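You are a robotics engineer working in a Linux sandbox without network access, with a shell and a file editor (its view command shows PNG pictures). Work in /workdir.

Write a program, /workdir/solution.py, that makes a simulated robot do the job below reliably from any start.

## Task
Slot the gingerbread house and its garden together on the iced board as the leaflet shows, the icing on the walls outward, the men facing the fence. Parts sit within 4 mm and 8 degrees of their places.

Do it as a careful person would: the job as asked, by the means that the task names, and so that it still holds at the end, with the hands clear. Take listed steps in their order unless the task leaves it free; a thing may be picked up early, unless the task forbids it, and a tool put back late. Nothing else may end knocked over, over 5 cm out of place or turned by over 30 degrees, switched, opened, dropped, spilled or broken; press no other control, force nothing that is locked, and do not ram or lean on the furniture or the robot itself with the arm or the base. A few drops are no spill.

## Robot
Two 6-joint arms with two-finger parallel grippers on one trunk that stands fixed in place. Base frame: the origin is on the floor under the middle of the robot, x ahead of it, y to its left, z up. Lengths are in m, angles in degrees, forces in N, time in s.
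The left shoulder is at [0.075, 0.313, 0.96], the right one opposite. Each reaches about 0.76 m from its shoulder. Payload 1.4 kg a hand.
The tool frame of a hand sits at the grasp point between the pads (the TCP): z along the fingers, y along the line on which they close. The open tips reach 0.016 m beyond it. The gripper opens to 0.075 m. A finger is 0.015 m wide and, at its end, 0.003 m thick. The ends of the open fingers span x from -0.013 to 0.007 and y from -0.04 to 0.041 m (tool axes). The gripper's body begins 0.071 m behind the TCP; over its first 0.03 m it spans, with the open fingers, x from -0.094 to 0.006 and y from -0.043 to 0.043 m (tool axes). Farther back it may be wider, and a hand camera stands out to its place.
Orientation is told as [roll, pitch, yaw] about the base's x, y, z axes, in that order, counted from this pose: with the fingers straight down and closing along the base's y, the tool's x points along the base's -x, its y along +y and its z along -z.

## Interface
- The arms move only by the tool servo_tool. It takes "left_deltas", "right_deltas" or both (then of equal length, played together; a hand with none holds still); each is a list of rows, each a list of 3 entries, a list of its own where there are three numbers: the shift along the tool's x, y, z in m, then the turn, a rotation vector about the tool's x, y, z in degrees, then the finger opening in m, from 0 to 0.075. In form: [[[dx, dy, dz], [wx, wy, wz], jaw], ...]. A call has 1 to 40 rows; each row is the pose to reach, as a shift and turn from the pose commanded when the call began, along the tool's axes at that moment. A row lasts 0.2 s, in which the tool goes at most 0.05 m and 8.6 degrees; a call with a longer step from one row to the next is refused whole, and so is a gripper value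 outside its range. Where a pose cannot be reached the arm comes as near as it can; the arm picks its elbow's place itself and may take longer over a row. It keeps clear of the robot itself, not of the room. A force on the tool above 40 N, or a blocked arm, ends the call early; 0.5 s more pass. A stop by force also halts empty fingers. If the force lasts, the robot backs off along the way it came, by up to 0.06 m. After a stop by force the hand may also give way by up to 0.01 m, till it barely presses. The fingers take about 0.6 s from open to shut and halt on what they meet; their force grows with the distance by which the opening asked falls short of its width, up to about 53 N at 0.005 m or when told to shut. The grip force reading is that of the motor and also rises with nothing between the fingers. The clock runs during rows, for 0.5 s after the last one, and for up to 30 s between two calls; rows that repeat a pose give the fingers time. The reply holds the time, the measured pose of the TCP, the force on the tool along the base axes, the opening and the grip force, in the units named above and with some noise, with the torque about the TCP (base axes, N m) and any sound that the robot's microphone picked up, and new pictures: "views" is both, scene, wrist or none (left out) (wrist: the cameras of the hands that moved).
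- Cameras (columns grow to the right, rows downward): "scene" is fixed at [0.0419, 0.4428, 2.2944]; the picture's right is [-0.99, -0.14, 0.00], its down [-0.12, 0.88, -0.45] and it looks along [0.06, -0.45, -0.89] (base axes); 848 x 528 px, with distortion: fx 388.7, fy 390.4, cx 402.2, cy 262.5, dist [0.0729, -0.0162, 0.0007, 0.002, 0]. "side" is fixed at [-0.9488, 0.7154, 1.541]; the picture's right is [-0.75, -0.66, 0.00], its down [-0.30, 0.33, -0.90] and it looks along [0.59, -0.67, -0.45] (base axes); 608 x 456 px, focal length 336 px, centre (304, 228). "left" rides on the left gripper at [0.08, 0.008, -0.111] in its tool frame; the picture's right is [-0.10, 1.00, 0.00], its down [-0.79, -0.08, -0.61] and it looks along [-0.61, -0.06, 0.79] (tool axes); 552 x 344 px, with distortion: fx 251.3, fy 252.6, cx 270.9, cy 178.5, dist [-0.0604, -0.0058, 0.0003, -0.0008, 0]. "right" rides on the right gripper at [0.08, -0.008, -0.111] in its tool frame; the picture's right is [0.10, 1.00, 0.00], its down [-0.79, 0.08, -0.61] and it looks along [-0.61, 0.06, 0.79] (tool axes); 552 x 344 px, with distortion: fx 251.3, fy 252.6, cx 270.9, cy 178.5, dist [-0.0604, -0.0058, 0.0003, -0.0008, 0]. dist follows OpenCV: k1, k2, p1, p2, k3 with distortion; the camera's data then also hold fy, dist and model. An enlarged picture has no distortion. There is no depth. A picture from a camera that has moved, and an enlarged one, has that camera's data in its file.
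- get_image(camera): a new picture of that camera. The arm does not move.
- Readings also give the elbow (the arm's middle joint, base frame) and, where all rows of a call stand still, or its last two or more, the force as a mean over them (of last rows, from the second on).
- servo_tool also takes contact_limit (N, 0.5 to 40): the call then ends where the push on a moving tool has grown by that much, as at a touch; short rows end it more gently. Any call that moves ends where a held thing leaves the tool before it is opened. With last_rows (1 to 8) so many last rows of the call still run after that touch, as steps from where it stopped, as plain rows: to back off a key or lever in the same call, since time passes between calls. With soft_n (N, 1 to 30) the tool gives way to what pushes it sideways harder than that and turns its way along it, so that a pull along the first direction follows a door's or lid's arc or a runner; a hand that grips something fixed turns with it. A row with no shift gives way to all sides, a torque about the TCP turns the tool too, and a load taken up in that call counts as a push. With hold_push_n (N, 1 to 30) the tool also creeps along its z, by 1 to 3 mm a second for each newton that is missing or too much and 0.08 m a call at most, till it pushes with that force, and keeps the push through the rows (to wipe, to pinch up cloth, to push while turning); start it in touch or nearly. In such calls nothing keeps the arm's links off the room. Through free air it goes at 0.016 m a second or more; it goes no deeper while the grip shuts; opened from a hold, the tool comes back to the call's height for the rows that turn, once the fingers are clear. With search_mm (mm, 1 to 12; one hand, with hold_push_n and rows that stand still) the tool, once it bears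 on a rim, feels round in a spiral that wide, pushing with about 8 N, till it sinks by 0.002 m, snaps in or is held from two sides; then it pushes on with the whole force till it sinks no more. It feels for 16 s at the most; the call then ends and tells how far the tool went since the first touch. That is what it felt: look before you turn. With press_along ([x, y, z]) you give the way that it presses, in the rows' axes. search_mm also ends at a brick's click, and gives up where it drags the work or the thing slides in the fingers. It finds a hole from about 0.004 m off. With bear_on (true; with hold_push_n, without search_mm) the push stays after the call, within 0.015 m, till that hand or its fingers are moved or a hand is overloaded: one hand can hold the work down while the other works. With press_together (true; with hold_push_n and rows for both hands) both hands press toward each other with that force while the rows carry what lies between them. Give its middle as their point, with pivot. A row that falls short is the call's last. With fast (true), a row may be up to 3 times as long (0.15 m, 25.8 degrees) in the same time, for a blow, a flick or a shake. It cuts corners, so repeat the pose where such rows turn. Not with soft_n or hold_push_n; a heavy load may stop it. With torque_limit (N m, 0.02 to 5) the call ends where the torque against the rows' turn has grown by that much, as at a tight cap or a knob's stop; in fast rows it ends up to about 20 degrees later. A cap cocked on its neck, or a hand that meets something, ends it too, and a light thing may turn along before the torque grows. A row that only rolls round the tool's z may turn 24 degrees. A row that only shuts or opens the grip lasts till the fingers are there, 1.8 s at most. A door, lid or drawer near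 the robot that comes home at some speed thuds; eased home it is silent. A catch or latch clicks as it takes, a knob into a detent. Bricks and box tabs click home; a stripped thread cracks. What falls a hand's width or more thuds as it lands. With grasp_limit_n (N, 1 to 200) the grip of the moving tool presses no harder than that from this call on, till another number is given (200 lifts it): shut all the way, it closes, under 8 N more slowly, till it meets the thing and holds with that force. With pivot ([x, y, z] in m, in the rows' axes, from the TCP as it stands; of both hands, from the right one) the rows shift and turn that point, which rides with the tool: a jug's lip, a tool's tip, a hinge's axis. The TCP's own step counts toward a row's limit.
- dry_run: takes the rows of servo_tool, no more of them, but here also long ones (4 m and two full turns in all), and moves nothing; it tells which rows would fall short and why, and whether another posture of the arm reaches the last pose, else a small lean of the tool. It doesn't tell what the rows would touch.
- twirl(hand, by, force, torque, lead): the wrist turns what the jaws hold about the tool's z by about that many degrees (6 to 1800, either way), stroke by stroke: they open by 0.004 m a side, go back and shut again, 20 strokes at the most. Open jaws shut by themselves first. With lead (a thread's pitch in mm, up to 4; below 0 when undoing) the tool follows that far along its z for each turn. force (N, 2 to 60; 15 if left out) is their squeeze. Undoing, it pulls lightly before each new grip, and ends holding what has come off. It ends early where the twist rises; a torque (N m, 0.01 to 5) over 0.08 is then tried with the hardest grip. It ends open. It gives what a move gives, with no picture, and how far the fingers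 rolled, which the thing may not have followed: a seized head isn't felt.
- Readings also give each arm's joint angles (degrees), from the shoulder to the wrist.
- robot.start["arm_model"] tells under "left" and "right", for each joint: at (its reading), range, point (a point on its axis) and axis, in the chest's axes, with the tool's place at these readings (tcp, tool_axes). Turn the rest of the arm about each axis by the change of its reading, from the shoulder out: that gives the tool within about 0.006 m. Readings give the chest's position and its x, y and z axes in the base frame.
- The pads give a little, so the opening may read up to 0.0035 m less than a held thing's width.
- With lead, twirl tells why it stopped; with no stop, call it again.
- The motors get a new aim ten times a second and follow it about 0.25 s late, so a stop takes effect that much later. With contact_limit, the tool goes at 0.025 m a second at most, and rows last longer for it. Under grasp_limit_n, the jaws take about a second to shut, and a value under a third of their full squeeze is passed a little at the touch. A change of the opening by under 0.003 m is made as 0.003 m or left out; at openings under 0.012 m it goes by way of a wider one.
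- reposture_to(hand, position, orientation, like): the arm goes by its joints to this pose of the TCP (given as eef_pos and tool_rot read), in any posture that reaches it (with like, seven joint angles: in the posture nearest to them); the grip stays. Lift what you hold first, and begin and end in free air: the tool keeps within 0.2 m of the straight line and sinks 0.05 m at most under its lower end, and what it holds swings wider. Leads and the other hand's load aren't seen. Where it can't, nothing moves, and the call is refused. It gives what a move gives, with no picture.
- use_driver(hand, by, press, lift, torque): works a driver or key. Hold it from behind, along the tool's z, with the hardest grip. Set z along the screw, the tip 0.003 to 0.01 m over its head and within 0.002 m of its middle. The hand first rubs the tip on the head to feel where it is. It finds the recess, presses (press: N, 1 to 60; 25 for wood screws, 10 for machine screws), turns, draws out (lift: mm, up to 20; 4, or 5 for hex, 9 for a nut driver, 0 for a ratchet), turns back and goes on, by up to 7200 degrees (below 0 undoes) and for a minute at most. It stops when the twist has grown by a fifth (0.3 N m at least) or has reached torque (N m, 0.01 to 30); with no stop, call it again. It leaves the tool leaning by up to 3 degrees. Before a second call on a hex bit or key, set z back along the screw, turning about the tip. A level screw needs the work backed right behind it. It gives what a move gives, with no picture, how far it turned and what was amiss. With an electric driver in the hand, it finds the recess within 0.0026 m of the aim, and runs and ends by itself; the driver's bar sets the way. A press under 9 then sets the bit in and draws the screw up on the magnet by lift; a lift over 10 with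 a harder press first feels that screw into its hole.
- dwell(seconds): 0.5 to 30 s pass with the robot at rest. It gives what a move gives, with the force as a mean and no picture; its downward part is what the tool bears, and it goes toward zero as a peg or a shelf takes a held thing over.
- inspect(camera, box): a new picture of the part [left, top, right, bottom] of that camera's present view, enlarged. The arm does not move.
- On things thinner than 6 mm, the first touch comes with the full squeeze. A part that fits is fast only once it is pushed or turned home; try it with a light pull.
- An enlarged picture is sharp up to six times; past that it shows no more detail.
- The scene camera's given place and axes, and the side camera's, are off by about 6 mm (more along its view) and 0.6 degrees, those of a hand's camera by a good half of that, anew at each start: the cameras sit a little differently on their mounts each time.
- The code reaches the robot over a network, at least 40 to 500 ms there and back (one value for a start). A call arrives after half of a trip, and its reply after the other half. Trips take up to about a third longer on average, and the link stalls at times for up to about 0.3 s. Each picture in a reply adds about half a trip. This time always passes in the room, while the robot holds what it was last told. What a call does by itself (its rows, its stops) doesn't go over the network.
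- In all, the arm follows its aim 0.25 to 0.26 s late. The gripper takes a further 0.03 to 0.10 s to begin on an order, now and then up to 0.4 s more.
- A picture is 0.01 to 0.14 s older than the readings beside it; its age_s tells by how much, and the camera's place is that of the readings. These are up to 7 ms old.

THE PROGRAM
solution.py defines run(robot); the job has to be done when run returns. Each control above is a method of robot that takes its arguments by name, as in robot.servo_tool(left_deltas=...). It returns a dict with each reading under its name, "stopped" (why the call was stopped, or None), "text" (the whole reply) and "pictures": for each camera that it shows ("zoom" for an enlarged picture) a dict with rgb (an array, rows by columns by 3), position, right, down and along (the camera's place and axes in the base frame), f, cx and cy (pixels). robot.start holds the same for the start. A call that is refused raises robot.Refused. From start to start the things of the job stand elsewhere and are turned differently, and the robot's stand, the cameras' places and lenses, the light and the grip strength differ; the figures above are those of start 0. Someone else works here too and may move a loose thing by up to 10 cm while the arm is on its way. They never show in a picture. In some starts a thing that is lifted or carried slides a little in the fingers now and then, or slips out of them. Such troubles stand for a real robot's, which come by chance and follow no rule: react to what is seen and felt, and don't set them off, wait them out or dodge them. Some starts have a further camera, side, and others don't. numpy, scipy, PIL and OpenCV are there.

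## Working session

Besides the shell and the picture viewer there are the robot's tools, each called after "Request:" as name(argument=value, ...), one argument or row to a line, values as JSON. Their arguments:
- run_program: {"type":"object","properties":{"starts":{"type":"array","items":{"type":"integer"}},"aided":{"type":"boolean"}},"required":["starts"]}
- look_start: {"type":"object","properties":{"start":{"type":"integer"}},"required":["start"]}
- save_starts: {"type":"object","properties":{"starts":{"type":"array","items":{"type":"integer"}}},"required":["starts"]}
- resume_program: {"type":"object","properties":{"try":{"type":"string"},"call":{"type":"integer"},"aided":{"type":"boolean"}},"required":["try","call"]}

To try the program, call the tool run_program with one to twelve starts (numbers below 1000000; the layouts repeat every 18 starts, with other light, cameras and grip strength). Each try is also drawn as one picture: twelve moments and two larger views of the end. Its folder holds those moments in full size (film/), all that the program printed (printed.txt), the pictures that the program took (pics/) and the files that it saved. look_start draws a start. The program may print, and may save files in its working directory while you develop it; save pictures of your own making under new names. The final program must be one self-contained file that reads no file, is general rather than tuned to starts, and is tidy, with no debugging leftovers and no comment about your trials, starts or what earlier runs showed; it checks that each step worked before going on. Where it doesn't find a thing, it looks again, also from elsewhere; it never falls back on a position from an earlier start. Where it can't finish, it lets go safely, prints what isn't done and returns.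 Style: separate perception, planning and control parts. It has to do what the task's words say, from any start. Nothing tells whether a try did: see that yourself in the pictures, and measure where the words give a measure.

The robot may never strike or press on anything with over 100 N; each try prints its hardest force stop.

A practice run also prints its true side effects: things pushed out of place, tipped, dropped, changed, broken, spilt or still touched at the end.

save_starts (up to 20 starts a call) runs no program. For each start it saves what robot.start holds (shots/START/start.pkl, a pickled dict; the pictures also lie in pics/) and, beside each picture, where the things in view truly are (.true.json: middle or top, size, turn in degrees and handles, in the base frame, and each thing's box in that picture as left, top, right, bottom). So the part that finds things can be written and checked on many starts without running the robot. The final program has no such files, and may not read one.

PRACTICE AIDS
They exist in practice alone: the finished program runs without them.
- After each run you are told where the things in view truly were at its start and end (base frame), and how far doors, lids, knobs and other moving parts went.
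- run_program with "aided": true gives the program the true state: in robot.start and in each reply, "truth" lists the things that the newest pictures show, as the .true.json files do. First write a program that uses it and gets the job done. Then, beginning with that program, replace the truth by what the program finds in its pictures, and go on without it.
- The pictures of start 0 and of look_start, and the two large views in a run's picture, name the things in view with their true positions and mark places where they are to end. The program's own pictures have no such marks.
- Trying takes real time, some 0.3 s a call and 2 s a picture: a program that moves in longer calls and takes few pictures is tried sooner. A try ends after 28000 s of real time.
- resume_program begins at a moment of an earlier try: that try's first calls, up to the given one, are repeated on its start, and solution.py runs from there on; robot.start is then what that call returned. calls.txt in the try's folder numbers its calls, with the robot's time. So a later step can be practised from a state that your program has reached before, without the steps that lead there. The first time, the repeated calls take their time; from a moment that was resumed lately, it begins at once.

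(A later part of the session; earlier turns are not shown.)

```bash
cd /workdir && cat src/b_robot.py src/c_perception.py
```

```text
# ======================================================================================
# The robot: links of an arm, and the shape of a gripper
# ======================================================================================
# Joints: base turn, shoulder, elbow, wrist pitch, wrist yaw, roll. `side` is 1 for left, -1 for right.

SIDES = {"left": 1, "right": -1}
ARM_BASE = np.array([0.06, 0.3, 0.96])
SHOULDER_OUT, UPPER_ARM, WRIST, HAND_LENGTH, TCP_OUT = 0.02, 0.264, 0.074, 0.1663, 0.044
FOREARM, FOREARM_BEND = np.hypot(0.245, 0.06), np.arctan2(0.06, 0.245)
JOINT_RANGE = np.array([[-148, 173], [-88, 118], [26, 175], [-88, 88], [2, 178], [-118, 118]]) * DEG
CAMERA_MOUNTS = {"left": from_step([0.08, 0.008, -0.11, -0.4965, -0.546, 1.6025]),
                 "right": from_step([0.08, -0.008, -0.11, -0.5335, -0.483, 1.416])}
WIDE_OPEN = 0.075
RELEASE = 0.009
TABLE_HEIGHT = ARM_BASE[2] - 0.22


def dot(a, b):
    return (a * b).sum(-1)


def arm_plane(azimuth):
    """The level directions along the arm and across it."""
    cos, sin = np.cos(azimuth), np.sin(azimuth)
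    return np.stack([cos, sin, 0 * cos], -1), np.stack([-sin, cos, 0 * cos], -1)


def tool_pose(side, joints):
    """Pose of the tool for one set of joint angles or for an array of them."""
    turn, shoulder, elbow, pitch, yaw, roll = (np.asarray(joints)[..., k, None] for k in range(6))
    out, across = arm_plane(-side * turn[..., 0])
    fore, lean, swing = shoulder + elbow - FOREARM_BEND, np.pi - shoulder - elbow - pitch, side * (yaw - np.pi / 2)
    down = np.sin(lean) * out - np.cos(lean) * UP
    wrist = (ARM_BASE * [1, side, 1] + (SHOULDER_OUT + UPPER_ARM * np.sin(shoulder) + FOREARM * np.sin(fore)) * out
             + (UPPER_ARM * np.cos(shoulder) + FOREARM * np.cos(fore)) * UP + WRIST * down)
    z = np.cos(swing) * down + np.sin(swing) * across
    back = -np.cos(lean) * out - np.sin(lean) * UP
    x = np.cos(roll) * back - side * np.sin(roll) * np.cross(z, back)
    T = np.zeros(z.shape[:-1] + (4, 4))
    T[..., :3, :] = np.stack([x, np.cross(z, x), z, wrist + HAND_LENGTH * z + TCP_OUT * x], -1)
    T[..., 3, 3] = 1
    return T


def forearm(side, joints):
    """Points along the arm from the elbow to the hand, for one set of joint angles or for an array of them."""
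    turn, shoulder, elbow, pitch = (np.asarray(joints)[..., k, None] for k in range(4))
    out, fore, lean = arm_plane(-side * turn[..., 0])[0], shoulder + elbow - FOREARM_BEND, shoulder + elbow + pitch
    at_elbow = ARM_BASE * [1, side, 1] + SHOULDER_OUT * out + UPPER_ARM * (np.sin(shoulder) * out + np.cos(shoulder) * UP)
    at_wrist = at_elbow + FOREARM * (np.sin(fore) * out + np.cos(fore) * UP)
    at_hand = at_wrist + WRIST * (np.sin(lean) * out + np.cos(lean) * UP)
    return np.concatenate([np.linspace(at_elbow, at_wrist, 6, axis=-2), at_hand[..., None, :]], -2)


def joint_angles(side, T):
    """Joint angles for one pose of the tool or for an array of them. Out of reach, the arm is straight."""
    x, z = T[..., :3, 0], T[..., :3, 2]
    wrist = T[..., :3, 3] - HAND_LENGTH * z - TCP_OUT * x - ARM_BASE * [1, side, 1]
    azimuth = np.arctan2(wrist[..., 1], wrist[..., 0])
    out, across = arm_plane(azimuth)
    lean = np.arctan2(dot(z, out), -z[..., 2])
    far = dot(wrist, out) - SHOULDER_OUT - WRIST * np.sin(lean)
    high = wrist[..., 2] + WRIST * np.cos(lean)
    bend = np.arccos(np.clip((far ** 2 + high ** 2 - UPPER_ARM ** 2 - FOREARM ** 2) / (2 * UPPER_ARM * FOREARM), -1, 1))
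    shoulder = np.arctan2(far, high) - np.arctan2(FOREARM * np.sin(bend), UPPER_ARM + FOREARM * np.cos(bend))
    elbow = bend + FOREARM_BEND
    back = -np.cos(lean)[..., None] * out - np.sin(lean)[..., None] * UP
    return np.stack([-side * azimuth, shoulder, elbow, np.pi - shoulder - elbow - lean,
                     np.pi / 2 + side * np.arcsin(np.clip(dot(z, across), -1, 1)),
                     -side * np.arctan2(dot(x, np.cross(z, back)), dot(x, back))], -1)


def joint_margin(joints):
    """Degrees by which the joints keep off their stops, and the elbow off the straight arm."""
    stops = np.minimum(joints - JOINT_RANGE[:, 0], JOINT_RANGE[:, 1] - joints).min(-1)
    return np.minimum(stops, (joints[..., 2] - FOREARM_BEND) / 2 - 6 * DEG) / DEG


def jacobian(side, joints):
    """Shift and turn of the tool, in its own axes, for a unit turn of each joint."""
    here = tool_pose(side, joints)
    return np.array([gap(here, T) for T in tool_pose(side, joints + np.eye(6) * 1e-5)]).T / 1e-5


# A finger (mm, tool frame): the x of its flat front, its thickness by z, and the x of its back by z.
FINGER_FRONT, FINGER_END = 5.4, 13.7
FINGER_THICKNESS = [(2.9, FINGER_END), (2.9, 12), (7.6, -14), (14.4, -30), (22.7, -50), (23.3, -58), (23.3, -66)]
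FINGER_BACK = [(-6.6, FINGER_END), (-9.4, 10), (-18.1, 0), (-27.9, -15), (-37.4, -30), (-48.5, -45), (-72, -55),
               (-94, -66)]


def finger_shape(side):
    """The two faces of a finger that make its outline for the hand's camera, with its pad at y = 0."""
    front = [(0, -66), (0, FINGER_END), *((side * y, z) for y, z in FINGER_THICKNESS)]
    pad = [(FINGER_FRONT, -66), (FINGER_FRONT, FINGER_END), *FINGER_BACK]
    return Shape(Prism(front, [], "x", FINGER_FRONT - 0.2, FINGER_FRONT, BLACK),
                 Prism(pad, [], "y", min(0, side * 0.2), max(0, side * 0.2), BLACK))


FINGERS = {side: finger_shape(side) for side in (-1, 1)}
FINGER_HULL = [(-9, FINGER_END), (-94, -64)]
GRIPPER = Shape(Prism([(FINGER_FRONT, -66), (FINGER_FRONT, FINGER_END), *FINGER_BACK], [], "y", -11, 11, BLACK),
                Prism([(8, -50), (8, -110), (-8, -110), (-8, -280), (-80, -280), (-80, -110), (-94, -110), (-94, -60),
                       (-60, -50)], [], "y", -45, 45, BLACK),
                Prism(rectangle(85, -122, 46, 48), [], "y", -32, 32, BLACK), spacing=10)
TRUNK = Body("trunk", Shape(Prism(rectangle(40, 0, 250, 900), [], "z", 790, 862, BLACK),
                            *(Prism(arc(60, y, 55, 0, 315, 8), [], "z", 862, 1020, BLACK) for y in (-300, 300)),
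                            Prism(rectangle(-40, 0, 140, 140), [], "z", 0, 1500, BLACK), spacing=200))


def box_points(low, high, spacing):
    axes = [np.linspace(a, b, int(np.ceil((b - a) / spacing)) + 1) for a, b in zip(low, high)]
    grid = np.stack(np.meshgrid(*axes), -1).reshape(-1, 3)
    return grid[((grid == low) | (grid == high)).any(1)]


@functools.lru_cache
def gripper_points(opening):
    """Points over the outside of the fingers, the gripper's body and its camera."""
    parts = [box_points((-94, -45, -110), (8, 45, -70), 15), box_points((-80, -38, -200), (-8, 38, -110), 24),
             box_points((62, -32, -146), (108, 32, -98), 12)]
    for z in (16, 12, 8, 4, 0, -5, -10, -16, -22, -29, -36, -44, -52, -60):
        thick, back = (np.interp(-z, [-p[1] for p in line], [p[0] for p in line])
                       for line in (FINGER_THICKNESS, FINGER_HULL))
        ring = box_points((back, 0, z), (FINGER_FRONT + 1, thick, z), 6 if z > -20 else 10) + [0, opening / MM / 2, 0]
        parts += [ring, ring * [1, -1, 1]]
    return np.vstack(parts) * MM


@functools.lru_cache
def gripper_tree(opening):
    return KDTree(gripper_points(opening))


HAND_CORNERS = np.vstack([box_points((-94, -45, -110), (8, 45, -70), 52), box_points((62, -32, -146), (108, 32, -98), 64),
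                          box_points((-80, -38, -200), (-8, 38, -150), 80)]) * MM


def trunk_room(side, motors):
    """How far the hand is from the trunk's plate as the robot itself reckons it, which is by its motors."""
    points = apply(tool_pose(side, motors), HAND_CORNERS)
    return np.linalg.norm(np.maximum(points[..., ::2] - TRUNK.shape.prisms[0].box[1, ::2], 0), axis=-1).min(-1)


# ======================================================================================
# Perception
# ======================================================================================

def rising(value, low, high):
    return np.clip((value - low) / (high - low), 0, 1)


def colour_share(rgb, colour):
    """How much (0 to 1) white-balanced pixels look like a colour of the kit."""
    red, green, blue = (np.log(rgb[..., k] + 6) for k in range(3))
    warm, yellow = red - green, green - blue
    if colour == GINGER:
        return rising(warm, 0.3, 0.46) * rising(yellow, 0.15, 0.35)
    if colour == RED:
        return rising(warm, 0.5, 0.8) * rising(-yellow, -0.35, -0.15)
    if colour == STRIPE:
        return rising(warm - 2 * np.maximum(yellow, 0), 0.13, 0.33)
    if colour == GREEN:
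        return rising(-warm, 0.05, 0.3) * rising(yellow, 0.0, 0.2)
    if colour == WOOD:
        return rising(-warm, -0.3, -0.2) * rising(yellow, 0.1, 0.2)
    if colour == BLACK:
        return rising(-green, -np.log(110), -np.log(70)) * rising(-np.abs(red - blue), -0.5, -0.25)
    if colour == CANDY:
        return rising(-yellow, -0.24, -0.12) * rising(red, np.log(60), np.log(90)) * rising(warm, -0.2, -0.1)
    return rising(-np.abs(red - blue), -0.32, -0.18) * rising(green, np.log(80), np.log(120))


class Picture:
    """One image with its lens. `camera` is a frame on a hand, with x to the right, y down and z along the view."""

    def __init__(self, data, camera, balance=(1.0, 1.0, 1.0)):
        self.camera, self.left_out = camera, [camera.parent]
        self.rgb = np.asarray(data["rgb"], np.float32) * np.asarray(balance, np.float32)
        self.height, self.width = self.rgb.shape[:2]
        self.focal = np.array([data["f"], data.get("fy", data["f"])])
        self.centre = np.array([data["cx"], data["cy"]])
        self.dist = np.array(data.get("dist", np.zeros(5)))
        self.blocked = np.zeros((self.height, self.width), np.uint8)
        self._shares = {}

    @property
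    def eye(self):
        return self.camera.world[:3, 3]

    def pixels(self, local):
        """Pixels of points given in the camera's frame; far outside the picture if they are not in front."""
        flat = local[..., :2] / np.maximum(local[..., 2:], 1e-3)
        x, y = flat[..., 0], flat[..., 1]
        k1, k2, p1, p2, k3 = self.dist
        r = np.minimum(x * x + y * y, 2.5)
        gain = 1 + r * (k1 + r * (k2 + r * k3))
        bent = np.stack([x * gain + 2 * p1 * x * y + p2 * (r + 2 * x * x),
                         y * gain + 2 * p2 * x * y + p1 * (r + 2 * y * y)], -1)
        return np.where((r < 2.5)[..., None], self.centre + self.focal * bent, -1e4)

    def project(self, points):
        return self.pixels(apply(inverse(self.camera.world), points))

    def shows(self, pixels, border=3):
        inside = ((pixels > border) & (pixels < np.array([self.width, self.height]) - border)).all(-1)
        columns, rows = np.moveaxis(np.where(inside[..., None], pixels, 0).astype(int), -1, 0)
        return inside & (self.blocked[rows, columns] == 0)

    def hides(self, points, scene):
        return hidden(self.eye, points, [body for body in scene if body not in self.left_out])

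    def block(self, hand, opening):
        """Leave out what the gripper's body hides and, if their opening is given, what the fingers hide."""
        front = FINGER_FRONT * MM
        outlines = [[(front, y * MM, z * MM) for y, z in ((-66, -59), (66, -59), (66, -100), (-66, -100))]]
        for side, shape in FINGERS.items() if opening is not None else ():
            face, pad = (prism.starts for prism in shape.prisms)
            outlines += [[(front, y + side * opening / 2, z) for y, z in face],
                         [(x, side * opening / 2, z) for x, z in pad]]
        self.blocked = self._mask(apply(hand.world, outline) for outline in outlines)

    def _mask(self, outlines):
        """The pixels that lie in or just beside some outlines."""
        mask, width = np.zeros_like(self.blocked), 2 * int(self.focal[0] / 110) + 1
        for ring in outlines:
            pixels = self.project(np.linspace(ring, np.roll(ring, -1, 0), 6, axis=1).reshape(-1, 3))
            if (pixels[:, 0] > -1e4).any():
                cv2.fillPoly(mask, [pixels[pixels[:, 0] > -1e4].astype(np.int32)], 1)
        return cv2.dilate(mask, np.ones((width, width), np.uint8))

    def without(self, bodies):
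        """The picture with all that these bodies cover left out."""
        rest = copy.copy(self)
        rest.blocked = self.blocked | self._mask(
            apply(body.world, np.insert(prism.rings[0], 2, level, axis=1) @ prism.axes)
            for body in bodies for prism in body.shape.prisms for level in np.arange(prism.low, prism.high, 3.4 * MM))
        return rest

    def kept(self, frame, hands):
        """The picture for use after the hands have moved on: its camera stays where it is now in a frame."""
        still = copy.copy(self)
        still.camera, still.left_out = Body("camera", None, self.camera.world), hands
        still.camera.hang_on(frame)
        return still

    def sample(self, image, pixels):
        """Values of an image of this picture's size at a two-dimensional array of pixels."""
        return cv2.remap(image, (pixels - 0.5).astype(np.float32), None, cv2.INTER_LINEAR,
                         borderMode=cv2.BORDER_REPLICATE)

    def share(self, colour, blur=0.0):
        """A map of where a colour is; candy is where red and white are close together."""
        if (colour, blur) not in self._shares:
            if blur:
                image = cv2.GaussianBlur(self.share(colour), (0, 0), blur)
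            elif colour == CANDY:
                red, white = (self.share(each, self.focal[0] / 90) for each in (STRIPE, WHITE))
                image = np.minimum(5 * red, 2.5 * white).clip(max=1)
            else:
                image = colour_share(self.rgb, colour).astype(np.float32)
            self._shares[colour, blur] = image
        return self._shares[colour, blur]


class Contour:
    """The points of a body's edges that a picture should show, and the picture's edges found beside them.

    Distances in the picture count in `grain`s: a pixel, or half a millimetre on the body where that is more.
    """

    def __init__(self, picture, body, scene, spacing=4.0):
        self.picture, self.body = picture, body
        shape = body.shape
        to_camera = inverse(picture.camera.world) @ body.world
        eye = inverse(to_camera)[:3, 3]
        self.grain = max(1.0, 0.5 * MM * picture.focal[0] / max(np.linalg.norm(eye - shape.middle), 0.05))
        view = unit(eye - shape.points)
        facing = np.c_[dot(view, shape.first), dot(view, shape.second)]
        slab = np.isin(shape.colours, (WHITE, WOOD))
        outline = (facing[:, 0] > 0) != (facing[:, 1] > 0)
        crease = (facing > 0.12).all(1) & (dot(shape.first, shape.second) < 0.8) & (shape.colours != CANDY)
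        wanted = np.where(slab, (shape.first[:, 2] > 0.9) & (outline | shape.in_hole), outline | crease)

        local = apply(to_camera, shape.points)
        pixels = picture.pixels(local)
        tangent = (picture.pixels(local + shape.along @ to_camera[:3, :3].T * 1e-4) - pixels) / 1e-4
        scale = np.linalg.norm(tangent, axis=1) / self.grain
        off_corner = np.where(shape.pitch < 2 * shape.to_corner, 1.5, 0.5)
        wanted &= picture.shows(pixels) & (shape.to_corner * scale > off_corner)
        walked = np.cumsum(shape.pitch * scale * wanted / np.where(slab & ~shape.in_hole, 2, 1)) // spacing
        index = np.flatnonzero(wanted & (np.diff(walked, prepend=-1) > 0))

        outward = unit(shape.first[index] + shape.second[index])
        lifted = apply(body.world, shape.points[index] + outward * 0.3 * MM)
        index = index[~picture.hides(lifted, scene)]

        self.points, self.colours = shape.points[index], shape.colours[index]
        self.slab, self.crease = slab[index], (crease & ~slab)[index]
        self.normals = unit(tangent[index][:, ::-1] * [1, -1])
        outward = np.where(self.slab[:, None], shape.second[index], shape.first[index] + shape.second[index])
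        beside = picture.pixels(local[index] + outward @ to_camera[:3, :3].T * 1e-4) - pixels[index]
        self.normals *= np.where(dot(beside, self.normals) < 0, -1, 1)[:, None]
        self.found = pixels[index]
        self.strength = np.zeros(len(index))
        self.plain = np.zeros(len(index), bool)

    def pixels(self):
        return self.picture.project(apply(self.body.world, self.points))

    def misfit(self):
        """Grains by which each found edge lies outside its point."""
        return dot(self.found - self.pixels(), self.normals) / self.grain

    def match(self, reach):
        """Look along each point's normal, up to `reach` grains, for the edge that looks like it."""
        if not len(self.points):
            return
        picture, pixels, reach = self.picture, self.pixels(), round(reach * self.grain)
        offsets = np.arange(-reach - 3, reach + 3.1, 0.5)
        line = pixels[:, None] + self.normals[:, None] * offsets[:, None]
        side = self.normals[:, None, ::-1] * [1, -1]
        profile = sum(picture.sample(picture.rgb, line + side * k) for k in (-1, 0, 1)) / 3
        change = (profile[:, 4:-8] + profile[:, 5:-7] - profile[:, 7:-5] - profile[:, 8:-4]) / 2
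        inner, outer = profile[:, 2:-10], profile[:, 10:-2]
        offsets = offsets[6:-6]
        size = np.where(self.slab[:, None], np.maximum(change.mean(2), 0), np.linalg.norm(change, axis=2) / 1.7)
        likeness = np.zeros_like(size)
        for colour in np.unique(self.colours):
            rows = self.colours == colour
            inside, outside = colour_share(inner[rows], colour), colour_share(outer[rows], colour)
            likeness[rows] = np.where(self.slab[rows, None], 0.4 + 0.6 * inside,
                                      np.where(self.crease[rows, None], 0.6 * inside * outside,
                                               inside * (1 - 0.6 * outside)))
            self.plain[rows] = np.minimum(inside, outside).min(1) > 0.5
        level = np.maximum(inner, outer).mean(2) + 25
        score = likeness * np.tanh(size / level / 0.2) * np.exp(-0.5 * (offsets / reach) ** 2)
        peak = np.zeros(size.shape, bool)
        peak[:, 1:-1] = (size[:, 1:-1] > size[:, :-2]) & (size[:, 1:-1] >= size[:, 2:]) & (size[:, 1:-1] > 3)
        score = np.where(peak & picture.shows(line[:, 6:-6], 1), score, 0)
        rows, best = np.arange(len(score)), np.clip(score.argmax(1), 1, len(offsets) - 2)
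        before, at, after = (size[rows, best + k] for k in (-1, 0, 1))
        fine = np.clip(0.5 * (before - after) / np.minimum(before - 2 * at + after, -1e-6), -0.5, 0.5)
        self.found = pixels + self.normals * (offsets[best] + 0.5 * fine)[:, None]
        self.strength = rising(score[rows, best], 0.04, 0.4)

    def tally(self):
        """How many points of the outline lie on an edge of the right look, and how many should. A miss counts
        for less where the body's own colour lies on both sides; loose candy without stripes does not count."""
        hits = ((self.strength > 0.1) & (np.abs(self.misfit()) < 1.3))[~self.crease]
        wanted = np.where(self.plain[~self.crease] & ~hits, 0.4, 1).sum()
        if hits.any() and self.colours[0] == CANDY and self.body.seat is None:
            inside = self.pixels() - 2 * self.grain * self.normals
            hits = hits * rising(self.picture.sample(self.picture.share(STRIPE), inside[None]).mean(), 0.04, 0.15)
        return np.array([hits.sum(), wanted])


def hidden(eye, points, scene):
    """Whether some body of the scene lies between the eye and each point."""
    covered = np.zeros(len(points), bool)
    for body in scene if len(points) else ():
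        back = inverse(body.world)
        local_eye, local = apply(back, eye), apply(back, points)
        for prism in body.shape.prisms:
            covered |= prism.hides(local_eye, local)
    return covered


def set_poses(poses):
    for node, local in poses.items():
        node.local = local


class Fit:
    """The poses of frames, each within its spread, at which the edges of bodies lie on the edges in pictures.

    `free` maps each frame that may move to its six standard deviations, in its own axes. The frames are expected
    where they are, and the fit begins there, unless `expected` and `start` give other poses. They stay unmoved.
    """

    def __init__(self, pictures, bodies, free, scene, start=(), expected=(), reaches=(8, 5, 3, 2)):
        self.free, before = list(free), {node: node.local for node in free}
        self.expected = before | dict(expected)
        self.stiffness = np.concatenate([np.maximum(free[node], 1e-7) ** -2.0 for node in self.free])
        set_poses(dict(start))
        for number, reach in enumerate(reaches):
            if number % 2 == 0:
                self.contours = [Contour(picture, body, scene) for picture in pictures for body in bodies]
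            for contour in self.contours:
                contour.match(reach)
            for _ in range(3):
                self._step(reach / 4)
        self.tallies = {body: sum(each.tally() for each in self.contours if each.body is body) for body in bodies}
        self.poses, self.score = {node: node.local for node in free}, self.quality()
        set_poses(before)

    def adopt(self, *nodes):
        set_poses({node: self.poses[node] for node in nodes or self.free})

    def quality(self, *bodies):
        """The share of the outline of these bodies, or of all, that lies on edges; less if little of it shows."""
        hits, points = sum(self.tallies[body] for body in bodies or self.tallies)
        return hits / (points + 5)

    def _step(self, tolerance):
        strain = np.concatenate([gap(self.expected[node], node.local) for node in self.free])
        matrix, vector = np.diag(self.stiffness), -self.stiffness * strain
        for contour in self.contours:
            if len(contour.points):
                misfit, slopes = contour.misfit(), self._slopes(contour)
                weights = contour.strength / (1 + (misfit / tolerance) ** 2) ** 2 / (2 * tolerance) ** 2
                matrix += slopes.T @ (slopes * weights[:, None])
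                vector += slopes.T @ (weights * misfit)
        self.covariance = np.linalg.inv(matrix)
        for node, step in zip(self.free, (self.covariance @ vector).reshape(-1, 6)):
            node.local = node.local @ from_step(step)

    def _slopes(self, contour):
        """Grains that each point moves along its normal for a unit step of each free frame."""
        camera = contour.picture.camera
        points = apply(contour.body.world, contour.points)
        local = apply(inverse(camera.world), points)
        pull = contour.normals * contour.picture.focal / local[:, 2:] / contour.grain
        pull = np.c_[pull, -dot(pull, local[:, :2]) / local[:, 2]] @ camera.world[:3, :3].T
        slopes = np.zeros((len(points), 6 * len(self.free)))
        for k, node in enumerate(self.free):
            sign = int(contour.body.hangs_on(node)) - int(camera.hangs_on(node))
            if sign:
                T = node.world
                slopes[:, 6 * k:6 * k + 6] = sign * np.c_[pull @ T[:3, :3],
                                                          np.cross(points - T[:3, 3], pull) @ T[:3, :3]]
        return slopes


def best_of(fits):
    return max(fits, key=lambda fit: fit.score, default=None)


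def steps_to_poses(steps):
    T = np.zeros((len(steps), 4, 4))
    T[:, :3, :3], T[:, :3, 3], T[:, 3, 3] = Rotation.from_rotvec(steps[:, 3:]).as_matrix(), steps[:, :3], 1
    return T


class Search:
    """Rough places of a frame that carries bodies, found by trying many poses on blurred colour maps."""

    def __init__(self, picture, root, bodies, scene, count=160):
        self.picture, self.root = picture, root
        eye, rows = picture.eye, []
        for body in bodies:
            shape, T = body.shape, body.world
            view = unit(apply(inverse(T), eye) - shape.points)
            slab = np.isin(shape.colours, (WHITE, WOOD))
            outline = (dot(view, shape.first) > 0) != (dot(view, shape.second) > 0)
            index = np.flatnonzero(np.where(slab, shape.first[:, 2] > 0.9, outline))[::3]
            across = unit(np.cross(shape.along[index], view[index]))
            across *= np.sign(dot(across, shape.first[index] + shape.second[index]))[:, None]
            outward = np.where(slab[index, None], shape.second[index], across) @ T[:3, :3].T
            points = apply(T, shape.points[index])
            free = ~picture.hides(points + outward * 0.5 * MM, scene)
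            rows.append(np.c_[points, outward, shape.colours[index]][free])
        rows = np.vstack(rows)
        rows = rows[np.linspace(0, len(rows) - 1, min(count, len(rows))).astype(int)]
        back = inverse(root.world)
        self.points, self.outward = apply(back, rows[:, :3]), rows[:, 3:6] @ back[:3, :3].T
        self.colours = rows[:, 6].astype(int)
        self.metres_per_pixel = np.linalg.norm(rows[:, :3] - eye, axis=1).mean() / picture.focal[0] if len(rows) else 1

    def score(self, to_camera, size):
        """For each pose of the root in the camera's frame, the mean step in colour across the outline."""
        picture, total = self.picture, 0
        blur = round(size / self.metres_per_pixel * 1.4) / 2
        to_camera = to_camera.astype(np.float32)
        for colour in np.unique(self.colours):
            rows = self.colours == colour
            pair = np.vstack([self.points[rows] + k * size * self.outward[rows] for k in (-1, 1)]).astype(np.float32)
            pixels = picture.pixels(pair @ to_camera[:, :3, :3].transpose(0, 2, 1) + to_camera[:, None, :3, 3])
            inside, outside = np.split(picture.sample(picture.share(colour, blur), pixels), 2, axis=1)
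            total = total + ((inside - outside) * np.logical_and(*np.split(picture.shows(pixels), 2, axis=1))).sum(1)
        return total / max(len(self.points), 1)

    def scan(self, reach, turns, size, keep):
        """The best few distinct (score, pose) of the root within `reach` of where it is, turned about z by `turns`."""
        offsets = np.arange(-reach, reach + 1e-6, size)
        x, y = (grid.ravel() for grid in np.meshgrid(offsets, offsets))
        steps = [np.c_[x, y, np.zeros((len(x), 3)), np.full(len(x), turn)] for turn in turns]
        seen = inverse(self.picture.camera.world) @ self.root.world
        scores = np.concatenate([self.score(seen @ steps_to_poses(step), size) for step in steps])
        steps, best = np.vstack(steps), []
        while len(best) < keep and scores.max() > 0:
            step = steps[scores.argmax()]
            best.append((scores.max(), self.root.local @ from_step(step)))
            off = steps - step
            scores[(np.hypot(off[:, 0], off[:, 1]) < 3.1 * size) & (np.abs(wrap(off[:, 5])) < 25 * DEG)] = 0
        return best

    def refine(self, free, sizes):
        """Poses of the frames in `free`, each within its spread, with the best score nearby. Sizes are in mm."""
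        nodes, scale = list(free), np.concatenate(list(free.values()))
        camera, random = self.picture.camera, np.random.default_rng(0)
        mean, cloud = np.zeros(len(scale)), np.eye(len(scale))
        for size in np.repeat(sizes, 3) * MM:
            trials = np.vstack([mean, mean + random.standard_normal((300, len(cloud))) @ cloud])
            root, eye = self.root.world, camera.world
            for node, steps in zip(nodes, np.split(trials * scale, len(nodes), axis=1)):
                change = node.world @ steps_to_poses(steps) @ inverse(node.world)
                root = change @ root if self.root.hangs_on(node) else root
                eye = change @ eye if camera.hangs_on(node) else eye
            scores = self.score(np.linalg.inv(eye) @ root, size) - 0.002 * dot(trials, trials)
            elite = trials[np.argsort(-scores)[:25]]
            cloud = (elite - (0.6 * elite.mean(0) + 0.4 * mean)) * 1.1 / np.sqrt(len(elite))
            mean = elite.mean(0)
        return {node: node.local @ from_step(step) for node, step in zip(nodes, np.split(mean * scale, len(nodes)))}
```

```bash
cd /workdir && cat src/d_world.py
```

```text
class Estimator:
    """Kalman filter over the arms' joint offsets, the table's height, and the places of the board and the racks."""

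    ARM_NOISE = spread(1.3, 0.25)

    def __init__(self, arms, slabs):
        self.arms, self.slabs = arms, slabs
        self.rows = {arm: slice(1 + 6 * k, 7 + 6 * k) for k, arm in enumerate(arms)}
        self.rows.update({slab: slice(13 + 3 * k, 16 + 3 * k) for k, slab in enumerate(slabs)})
        self.state = np.r_[TABLE_HEIGHT, np.zeros(12 + 3 * len(slabs))]
        self.covariance = np.diag(np.r_[0.015, np.full(12, 3 * DEG), np.zeros(3 * len(slabs))] ** 2)

    @property
    def table(self):
        return self.state[0]

    def _slab_pose(self, state, slab):
        x, y, yaw = state[self.rows[slab]]
        return pose(x, y, state[0] + slab.height, yaw)

    def _expect(self, state, arm, slab):
        """The tool's pose in the slab's frame, and its slopes by the state."""
        poses = [inverse(self._slab_pose(trial, slab)) @ tool_pose(arm.side, arm.links + trial[self.rows[arm]])
                 for trial in np.vstack([state, state + 1e-5 * np.eye(len(state))])]
        return poses[0], np.array([gap(poses[0], T) for T in poses[1:]]).T / 1e-5

    def doubt(self, arm, slab):
        """Six standard deviations of the tool's pose relative to the slab."""
        slopes = self._expect(self.state, arm, slab)[1]
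        return np.sqrt(np.diag(slopes @ self.covariance @ slopes.T) + self.ARM_NOISE ** 2)

    def loosen(self, slab, shift, turn):
        """The slab is about where its body is now, but may have moved by so much more."""
        rows = self.rows[slab]
        self.state[rows] = *slab.local[:2, 3], yaw_of(slab.local)
        self.covariance[rows, rows] += np.diag([shift, shift, turn]) ** 2

    def update(self, arm, slab, covariance):
        """Take in the tool's pose relative to the slab, as a picture has just shown it."""
        seen = inverse(slab.world) @ arm.tool.world
        noise = covariance + np.diag(self.ARM_NOISE ** 2)
        state = self.state
        for number in range(4):
            expected, slopes = self._expect(state, arm, slab)
            surprise = gap(expected, seen) + slopes @ (state - self.state)
            weight = np.linalg.inv(slopes @ self.covariance @ slopes.T + noise)
            if number == 0 and surprise @ weight @ surprise > 22:
                self.loosen(slab, 0.03, 0.2)
                state = self.state
                continue
            gain = self.covariance @ slopes.T @ weight
            state = self.state + gain @ surprise
        self.state, self.covariance = state, self.covariance - gain @ slopes @ self.covariance
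        for each in self.slabs:
            each.local = self._slab_pose(state, each)
        for each in self.arms:
            each.offsets = state[self.rows[each]]
            each.reckon()
        arm.correct(slab.world @ seen)


class World:
    """What the robot knows of the things on the table."""

    def __init__(self, arms):
        self.arms = arms
        self.board = Slab("board", BOARD, 24, BOARD_HANDLES)
        self.racks = {hand: Slab(hand + " rack", RACKS[hand], 17, np.multiply(RACK_HANDLES, [side, 1, 1, 1]))
                      for hand, side in SIDES.items()}
        self.slabs = [self.board, *self.racks.values()]
        self.cradle = Body("cradle", CRADLE, None, self.racks["right"])
        self.parts = kit_parts()
        for part in self.parts:
            if part.seat is not None:
                part.parent, part.local = self.racks[part.hand], part.home
        self.estimator = Estimator(list(arms.values()), self.slabs)
        self.front, self.back, self.unseen, self.disturbed = 0.3, 0.62, 0.15, False

    @property
    def table(self):
        return self.estimator.table

    def other(self, arm):
        return next(each for each in self.arms.values() if each is not arm)

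    def holder(self, part):
        return next((arm for arm in self.arms.values() if arm.load is part), None)

    def note_extent(self):
        """All things are found: the table is free between the fronts and the backs of the slabs, and a bit beyond."""
        for slab in self.slabs:
            slab.lay_at = slab.world
        along = np.concatenate([apply(slab.world, slab.shape.sparse)[:, 0] for slab in self.slabs])
        self.front = min(apply(rack.world, rack.shape.sparse)[:, 0].min() for rack in self.racks.values())
        self.back, self.unseen = along.max() + 0.07, 0

    def scene(self):
        return [body for body in self.slabs + self.parts if body.found] + [arm.tool for arm in self.arms.values()]

    def group(self, slab):
        """The slab and the parts that sit in it."""
        return [slab, *(part for part in self.parts if part.parent is slab and part.seat is not None)]

    def support(self, point):
        """The slab under a point, or None."""
        return next((slab for slab in self.slabs if slab.found and slab.covers(point)), None)

    def nearest_slab(self, point):
        return min((slab for slab in self.slabs if slab.found),
                   key=lambda slab: slab.shape.distance(apply(inverse(slab.world), [point]))[0])

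    def floor(self, point):
        slab = self.support(point)
        return self.table + (slab.height if slab else 0)

    def over_floor(self, eye, point, height):
        """The place on the line from an eye through a point that is so high above what lies under it."""
        for slab in (*self.slabs, None):
            level = self.table + (slab.height if slab else 0) + height
            place = eye + (point - eye) * (level - eye[2]) / (point[2] - eye[2])
            if slab is None or self.support(place) is slab:
                return place

    def front_of(self, hand):
        """The middle of the front of a hand's rack, where the loose parts belong."""
        return apply(self.racks[hand].world, np.array([45 * SIDES[hand], -170, 0]) * MM)

    def at_home(self, part):
        return any(near(T, part.world, 8, 10) for T in self.racks[part.hand].world @ part.home @ part.kind.turns)

    def lose(self, part):
        """All that is known of a part now is where it was last."""
        if self.holder(part) is not None:
            self.holder(part).load = None
        part.hang_on(None)
        part.found, part.checked, part.seat, part.lost_at = False, False, None, part.middle

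    def goals(self, part):
        """All poses in which a part is rightly in its place on the board."""
        return self.board.world @ part.goal @ part.kind.turns

    def upon(self, part):
        """The parts on the board that have to come off before this one can."""
        return [other for other in self.parts if other.fitted and part in other.covers]

    def disturb(self, part):
        """A part is worked on at its place on the board: it and all that is joined to it have to be checked anew."""
        joined = {part}
        for each in self.parts * 2:
            if (each.fitted or each is part) and joined & {each, *each.covers}:
                joined |= {each, *each.covers}
        for each in joined:
            each.checked = False
        self.disturbed = True

    def pending(self):
        """The parts that are not known to sit well, in their order. Under a roof that does, the house does too."""
        return [part for part in self.parts if not part.checked
                and (part.lies or not part.fitted or not any(other.lies for other in self.upon(part)))]

    def neighbour(self, part):
        """The nearest part that is within a hand's width of this one and that nothing lies on, or None."""
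        points = apply(part.world, part.shape.sparse)
        gaps = {other: other.shape.distance(apply(inverse(other.world), points)).min()
                for other in self.others(part) if not self.upon(other)}
        return min((other for other in gaps if gaps[other] < 0.05), key=gaps.get, default=None)

    def others(self, part):
        """The parts, other than this one, whose places are known."""
        return [other for other in self.parts if other.found and other is not part]


# Shares of an outline that lie on edges in a picture, and the least share of a biscuit's front that is iced.
SURE, CLEAR, LIKELY, DOUBTFUL = 0.8, 0.73, 0.58, 0.4
ICING_SHARE = 0.04


class Eyes:
    """Takes pictures with the hands' cameras and brings the world up to date with them."""

    def __init__(self, robot, world):
        self.robot, self.world = robot, world
        self.balance = {arm: np.ones(3) for arm in world.arms.values()}
        self.latest = {}

    def picture(self, arm):
        reply = self.robot.get_image(camera=arm.name)
        self.latest[arm] = self._develop(arm, reply["pictures"][arm.name])
        return self.latest[arm]

    def enlarged(self, arm, points):
        """An enlarged picture of the part of the view that holds the points."""
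        whole = self.latest[arm]
        size, pixels = np.array([whole.width, whole.height]), whole.project(points)
        pixels = np.clip(pixels, 0, size)
        half = size * np.clip(((np.ptp(pixels, axis=0) + 30) / size).max(), 0.22, 0.6) / 2
        centre = np.clip((pixels.min(0) + pixels.max(0)) / 2, half, size - half)
        reply = self.robot.inspect(camera=arm.name, box=[int(v) for v in (*(centre - half), *(centre + half))])
        return self._develop(arm, reply["pictures"]["zoom"])

    def _develop(self, arm, data):
        picture = Picture(data, arm.camera, self.balance[arm])
        picture.block(arm.tool, arm.opening)
        return picture

    def calibrate(self, arm):
        """Find how the camera sits on the hand from the open fingers in the first picture."""
        picture = self.latest[arm] = Picture(self.robot.start["pictures"][arm.name], arm.camera)
        fingers = [Body("finger", FINGERS[side], pose(y=side * arm.opening / 2), arm.tool) for side in (-1, 1)]
        free = {arm.camera: spread((2.2, 2.2, 5), 0.2)}
        picture.block(arm.tool, None)
        start = Search(picture, arm.tool, fingers, fingers).refine(free, (3, 1.5))
        Fit([picture], fingers, free, fingers, start, reaches=(5, 3, 2, 2)).adopt()
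        picture.block(arm.tool, arm.opening)

    def balance_on_board(self, arm):
        """Take the board's icing in the latest picture for white."""
        picture, grid = self.latest[arm], box_points((-0.1, -0.07, 0), (0.1, 0.07, 0), 0.01)
        pixels = picture.project(apply(self.world.board.world, grid))
        white = np.median(picture.sample(picture.rgb, pixels[picture.shows(pixels)][None])[0], axis=0)
        self.balance[arm] = self.balance[arm] * white.mean() / white

    def _fit_slab(self, arm, slab, doubt, sizes):
        """Fit the hand's pose to a slab and to what sits in it, after a rough search at these sizes."""
        picture, bodies = self.latest[arm], self.world.group(slab)
        scene, free = list({*self.world.scene(), *bodies}), {arm.tool: doubt}
        start = Search(picture, slab, bodies, scene, 240).refine(free, sizes) if sizes else ()
        start = Fit([picture], bodies, free, scene, start, reaches=(8, 5)).poses
        free |= {part: part.kind.play / (1 if part.fitted else 2) for part in bodies[1:]}
        fit = Fit([picture], bodies, free, scene, start, reaches=(4, 3, 2, 2))
        fit.score = (fit.quality() + fit.quality(slab)) / 2
        return fit

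    def _accept(self, arm, slab, fit):
        fit.adopt(arm.tool)
        self.world.estimator.update(arm, slab, fit.covariance[:6, :6])
        for body in self.world.group(slab):
            body.found = True

    def track(self, arm, slab):
        """Find a slab in the latest picture: near where it was, or else where it may have been moved to.
        Returns whether it is there."""
        doubt, fits = self.world.estimator.doubt(arm, slab), []
        for factor, sizes in ((2, ()), (2, (6, 3)), (4, (12, 6, 3))):
            fits.append(self._fit_slab(arm, slab, factor * doubt, sizes))
            if fits[-1].score > SURE:
                break
        fit = best_of(fits)
        if fit.score < SURE and self.find(arm, slab, 0.135, 36 * DEG, fit.score + 0.1):
            return True
        if fit.score > LIKELY:
            self._accept(arm, slab, fit)
        return fit.score > LIKELY

    def find(self, arm, slab, reach, turn, least=0.0):
        """Search the latest picture for a slab, so far from where it is thought to be and turned by so much."""
        before, bodies, fits = slab.local, self.world.group(slab), {}
        turns = np.arange(-turn, turn + 1e-6, 12 * DEG)
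        for _, slab.local in Search(self.latest[arm], slab, bodies, bodies).scan(reach, turns, 15 * MM, 6):
            if len(fits) < 4 or best_of(fits).score < SURE:
                fits[self._fit_slab(arm, slab, spread(20, 4), (12, 6, 3))] = slab.local
        fit = best_of(fits)
        if fit is None or fit.score < max(least, CLEAR):
            slab.local = before
            return False
        slab.local = fits[fit]
        self.world.estimator.loosen(slab, 0.1, 0.5)
        self._accept(arm, slab, fit)
        return True

    def locate(self, arm, slab):
        self.picture(arm)
        return self.track(arm, slab)

    def _fit_lying(self, pictures, part, about, sizes):
        """Fit a part that lies about near a pose: at rest on the floor there, or aslant. Returns (score, pose)."""
        picture, frame, middle = pictures[0], Body("frame"), apply(about, part.shape.middle)
        stand_in = Body(part.name, part.shape, None, frame)
        scene = [stand_in, *(body for body in self.world.scene() if body is not part)]
        rest = max(part.kind.resting, key=lambda T: T[2, :3] @ about[2, :3])
        height, yaw = apply(rest, part.shape.middle)[2], yaw_of(about @ inverse(rest))
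        level = pose(*self.world.over_floor(picture.eye, middle, height) - height * UP, yaw)
        found = []
        for frame.local, start, free, bonus, search in (
                (level, level @ rest, spread((10, 10, 1), (0.3, 0.3, 10)), 0.07, True),
                (pose(*middle, yaw), about, spread(9, (8, 8, 10)), 0, True),
                (pose(*middle, yaw), about, spread(6, 6), 0, False)):
            stand_in.local = inverse(frame.local) @ start
            rough = Search(picture, frame, [stand_in], scene).refine({frame: free}, sizes) if search else ()
            fit = Fit(pictures, [stand_in], {frame: free}, scene, rough)
            T = fit.poses[frame] @ stand_in.local
            points = apply(T, part.shape.sparse)
            shown = max((each.shows(each.project(points)) & ~each.hides(points, scene[1:])).mean() for each in pictures)
            found.append(((fit.score + bonus) * rising(shown, 0.1, 0.4), T))
            if found[0][0] > 0.97:
                break
        return highest(found)

    def find_loose(self, arm, part, centre, reach):
        """Search the latest picture for a part that lies about. Returns whether it is there."""
        picture, frame, found = self.latest[arm].without(self.world.others(part)), Body("frame"), []
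        for stance in part.kind.stances:
            stand_in, rough = Body(part.name, part.shape, stance, frame), []
            for bearing in range(0, 360, 60):
                frame.local = pose(*centre[:2], self.world.floor(centre), bearing * DEG)
                search = Search(picture, frame, [stand_in], [stand_in])
                rough += search.scan(reach, np.arange(-25, 26, 10) * DEG, 7 * MM, 2)
            found += [self._fit_lying([picture], part, T @ stance, (6, 3)) for _, T in ranked(rough)[:5]]
            if found and highest(found)[0] > SURE:
                break
        distinct = []
        for score, T in ranked(found):
            if score > DOUBTFUL and not any(near(T, each, 10, 15) for each in distinct):
                distinct.append(T)
        return self.refit_loose(arm, part, distinct[:3])

    def refit_loose(self, arm, part, poses, earlier=()):
        """Find a part that lies about near one of some poses, from the latest picture, an enlarged one and earlier
        ones. Returns whether it is there."""
        found = [(0,)]
        for T in poses:
            picture = self.enlarged(arm, apply(T, part.shape.sparse))
            found.append((*self._fit_lying([picture, self.latest[arm], *earlier], part, T, (9, 6, 3)), picture))
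            if found[-1][0] > 0.96:
                break
        if highest(found)[0] < LIKELY:
            return False
        _, T, picture = highest(found)
        part.parent, part.local, part.found, part.seat = None, T, True, None
        part.hang_on(self.world.support(part.middle))
        if part.kind.one_sided and self._turned_round(picture, part):
            part.local = part.local @ pose(yaw=np.pi)
        return True

    def _turned_round(self, picture, part):
        """Whether a picture shows icing on what is taken for the back of a part, or none on its front."""
        facing = unit(apply(inverse(part.world), picture.eye) - part.shape.middle)[1]
        points = box_points(*part.shape.box * [1, 0, 1], MM)
        points = points[part.shape.distance(points) < -0.003] + [0, np.sign(facing) * THICK * MM / 2, 0]
        points = apply(part.world, points)
        pixels = picture.project(points)
        shown = picture.shows(pixels) & ~picture.hides(points, self.world.others(part))
        if abs(facing) < 0.4 or shown.mean() < 0.75:
            return False
        iced = (picture.sample(picture.share(GINGER), pixels[None, shown]) < 0.5).mean() > ICING_SHARE
        return iced == (facing > 0)

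    def refit_held(self, arm, part):
        """Look at a part that the other hand holds, and correct by that where this hand is."""
        picture, scene, free = self.picture(arm), self.world.scene(), {arm.tool: spread(4, 1)}
        start = Search(picture, part, [part], scene).refine(free, (5, 3))
        fit = best_of(Fit([picture], [part], free, scene, each) for each in ((), start))
        if fit.score > LIKELY:
            arm.correct(fit.poses[arm.tool])

    def refit_seated(self, arm, part):
        """Refine the pose of a part in its seat from the latest picture. Returns whether it is there."""
        fit = Fit([self.latest[arm]], [part], {part: part.kind.play}, self.world.scene())
        if fit.score > DOUBTFUL:
            fit.adopt()
        return fit.score > DOUBTFUL

    def examine(self, arm, part):
        """Look closely at a part in its seat, where it may also lean, stand too high or hang askew on one peg.
        Returns how well it is seen."""
        kind, pictures = part.kind, [self.latest[arm], self.enlarged(arm, apply(part.world, part.shape.sparse))]
        scene, free = self.world.scene(), {part: np.hypot(kind.play, spread((1, 1, 2), 1.5) * (kind.play > 0))}
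        fits = [Fit(pictures, [part], free, scene, expected={part: part.seat}, reaches=(5, 3, 2, 2))]
        fits[0].score += 0.03
        for T in [np.eye(4), *kind.leanings(), *kind.hangings()] if fits[0].score < 0.9 else ():
            fits.append(Fit(pictures, [part], free, scene, {part: part.seat @ T}, {part: part.seat @ T}, (5, 3, 2, 2)))
        if kind.pegged and best_of(fits).score < CLEAR:
            start = Search(pictures[1], part, [part], scene).refine({part: spread(6, 7)}, (9, 6, 3))
            fits.append(Fit(pictures, [part], {part: spread(5, 5)}, scene, start))
            fits[-1].score -= 0.08
        fit = best_of(fits)
        if fit.score > DOUBTFUL:
            fit.adopt()
        return fit.score

    def confirm(self, arm, part):
        """Whether the latest picture leaves no doubt that a part sits well."""
        before = part.local
        if self.examine(arm, part) > CLEAR and part.sits():
            return True
        part.local = before
        return False

    def align(self, arm, watcher, part, slab):
        """Find a slab and how the held part sits in the fingers, from its own hand and from the other one.
        Returns whether the slab is there."""
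        viewers = [each for each in (watcher, arm) if each is not None]
        located = {each: inverse(slab.world) @ each.tool.world for each in viewers if self.locate(each, slab)}
        if not located:
            return False
        for each, T in located.items():
            each.correct(slab.world @ T)
        pictures, scene = [self.latest[each] for each in viewers], self.world.scene()
        if watcher is not None:
            pictures.insert(0, self.enlarged(watcher, apply(part.world, part.shape.sparse)))
        face_on = watcher is not None or part.shape is ROOF
        slip = arm.pinch.slip if face_on else spread((0.3, 0.7, 0.3), (0.8, 0.3, 0.8))
        fits = [Fit(pictures, [part], {arm.hold: slip}, scene)]
        fits[0].score += 0.05
        for factor, sizes in ((1, (5, 3)), (2.5, (9, 5, 3))) if face_on else ():
            if best_of(fits).score < SURE:
                start = Search(pictures[0], arm.hold, [part], scene).refine({arm.hold: factor * slip}, sizes)
                fits.append(Fit(pictures, [part], {arm.hold: slip}, scene, start))
        seen, group = best_of(fits), self.world.group(slab)
        trusted = seen.score > DOUBTFUL
        free = {each.tool: self.world.estimator.doubt(each, slab) for each in viewers}
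        free |= {arm.hold: slip * trusted} | {each: each.kind.play for each in group[1:]}
        fit = Fit(pictures, [part, *group] if trusted else group, free, scene, seen.poses if trusted else (),
                  reaches=(3, 2))
        fit.adopt(arm.hold, *(each for each in part.rests_on if each in group and fit.quality(each) > LIKELY
                              and (each.lies or watcher is not None)))
        for each in viewers:
            each.correct(fit.poses[each.tool])
        return True
```

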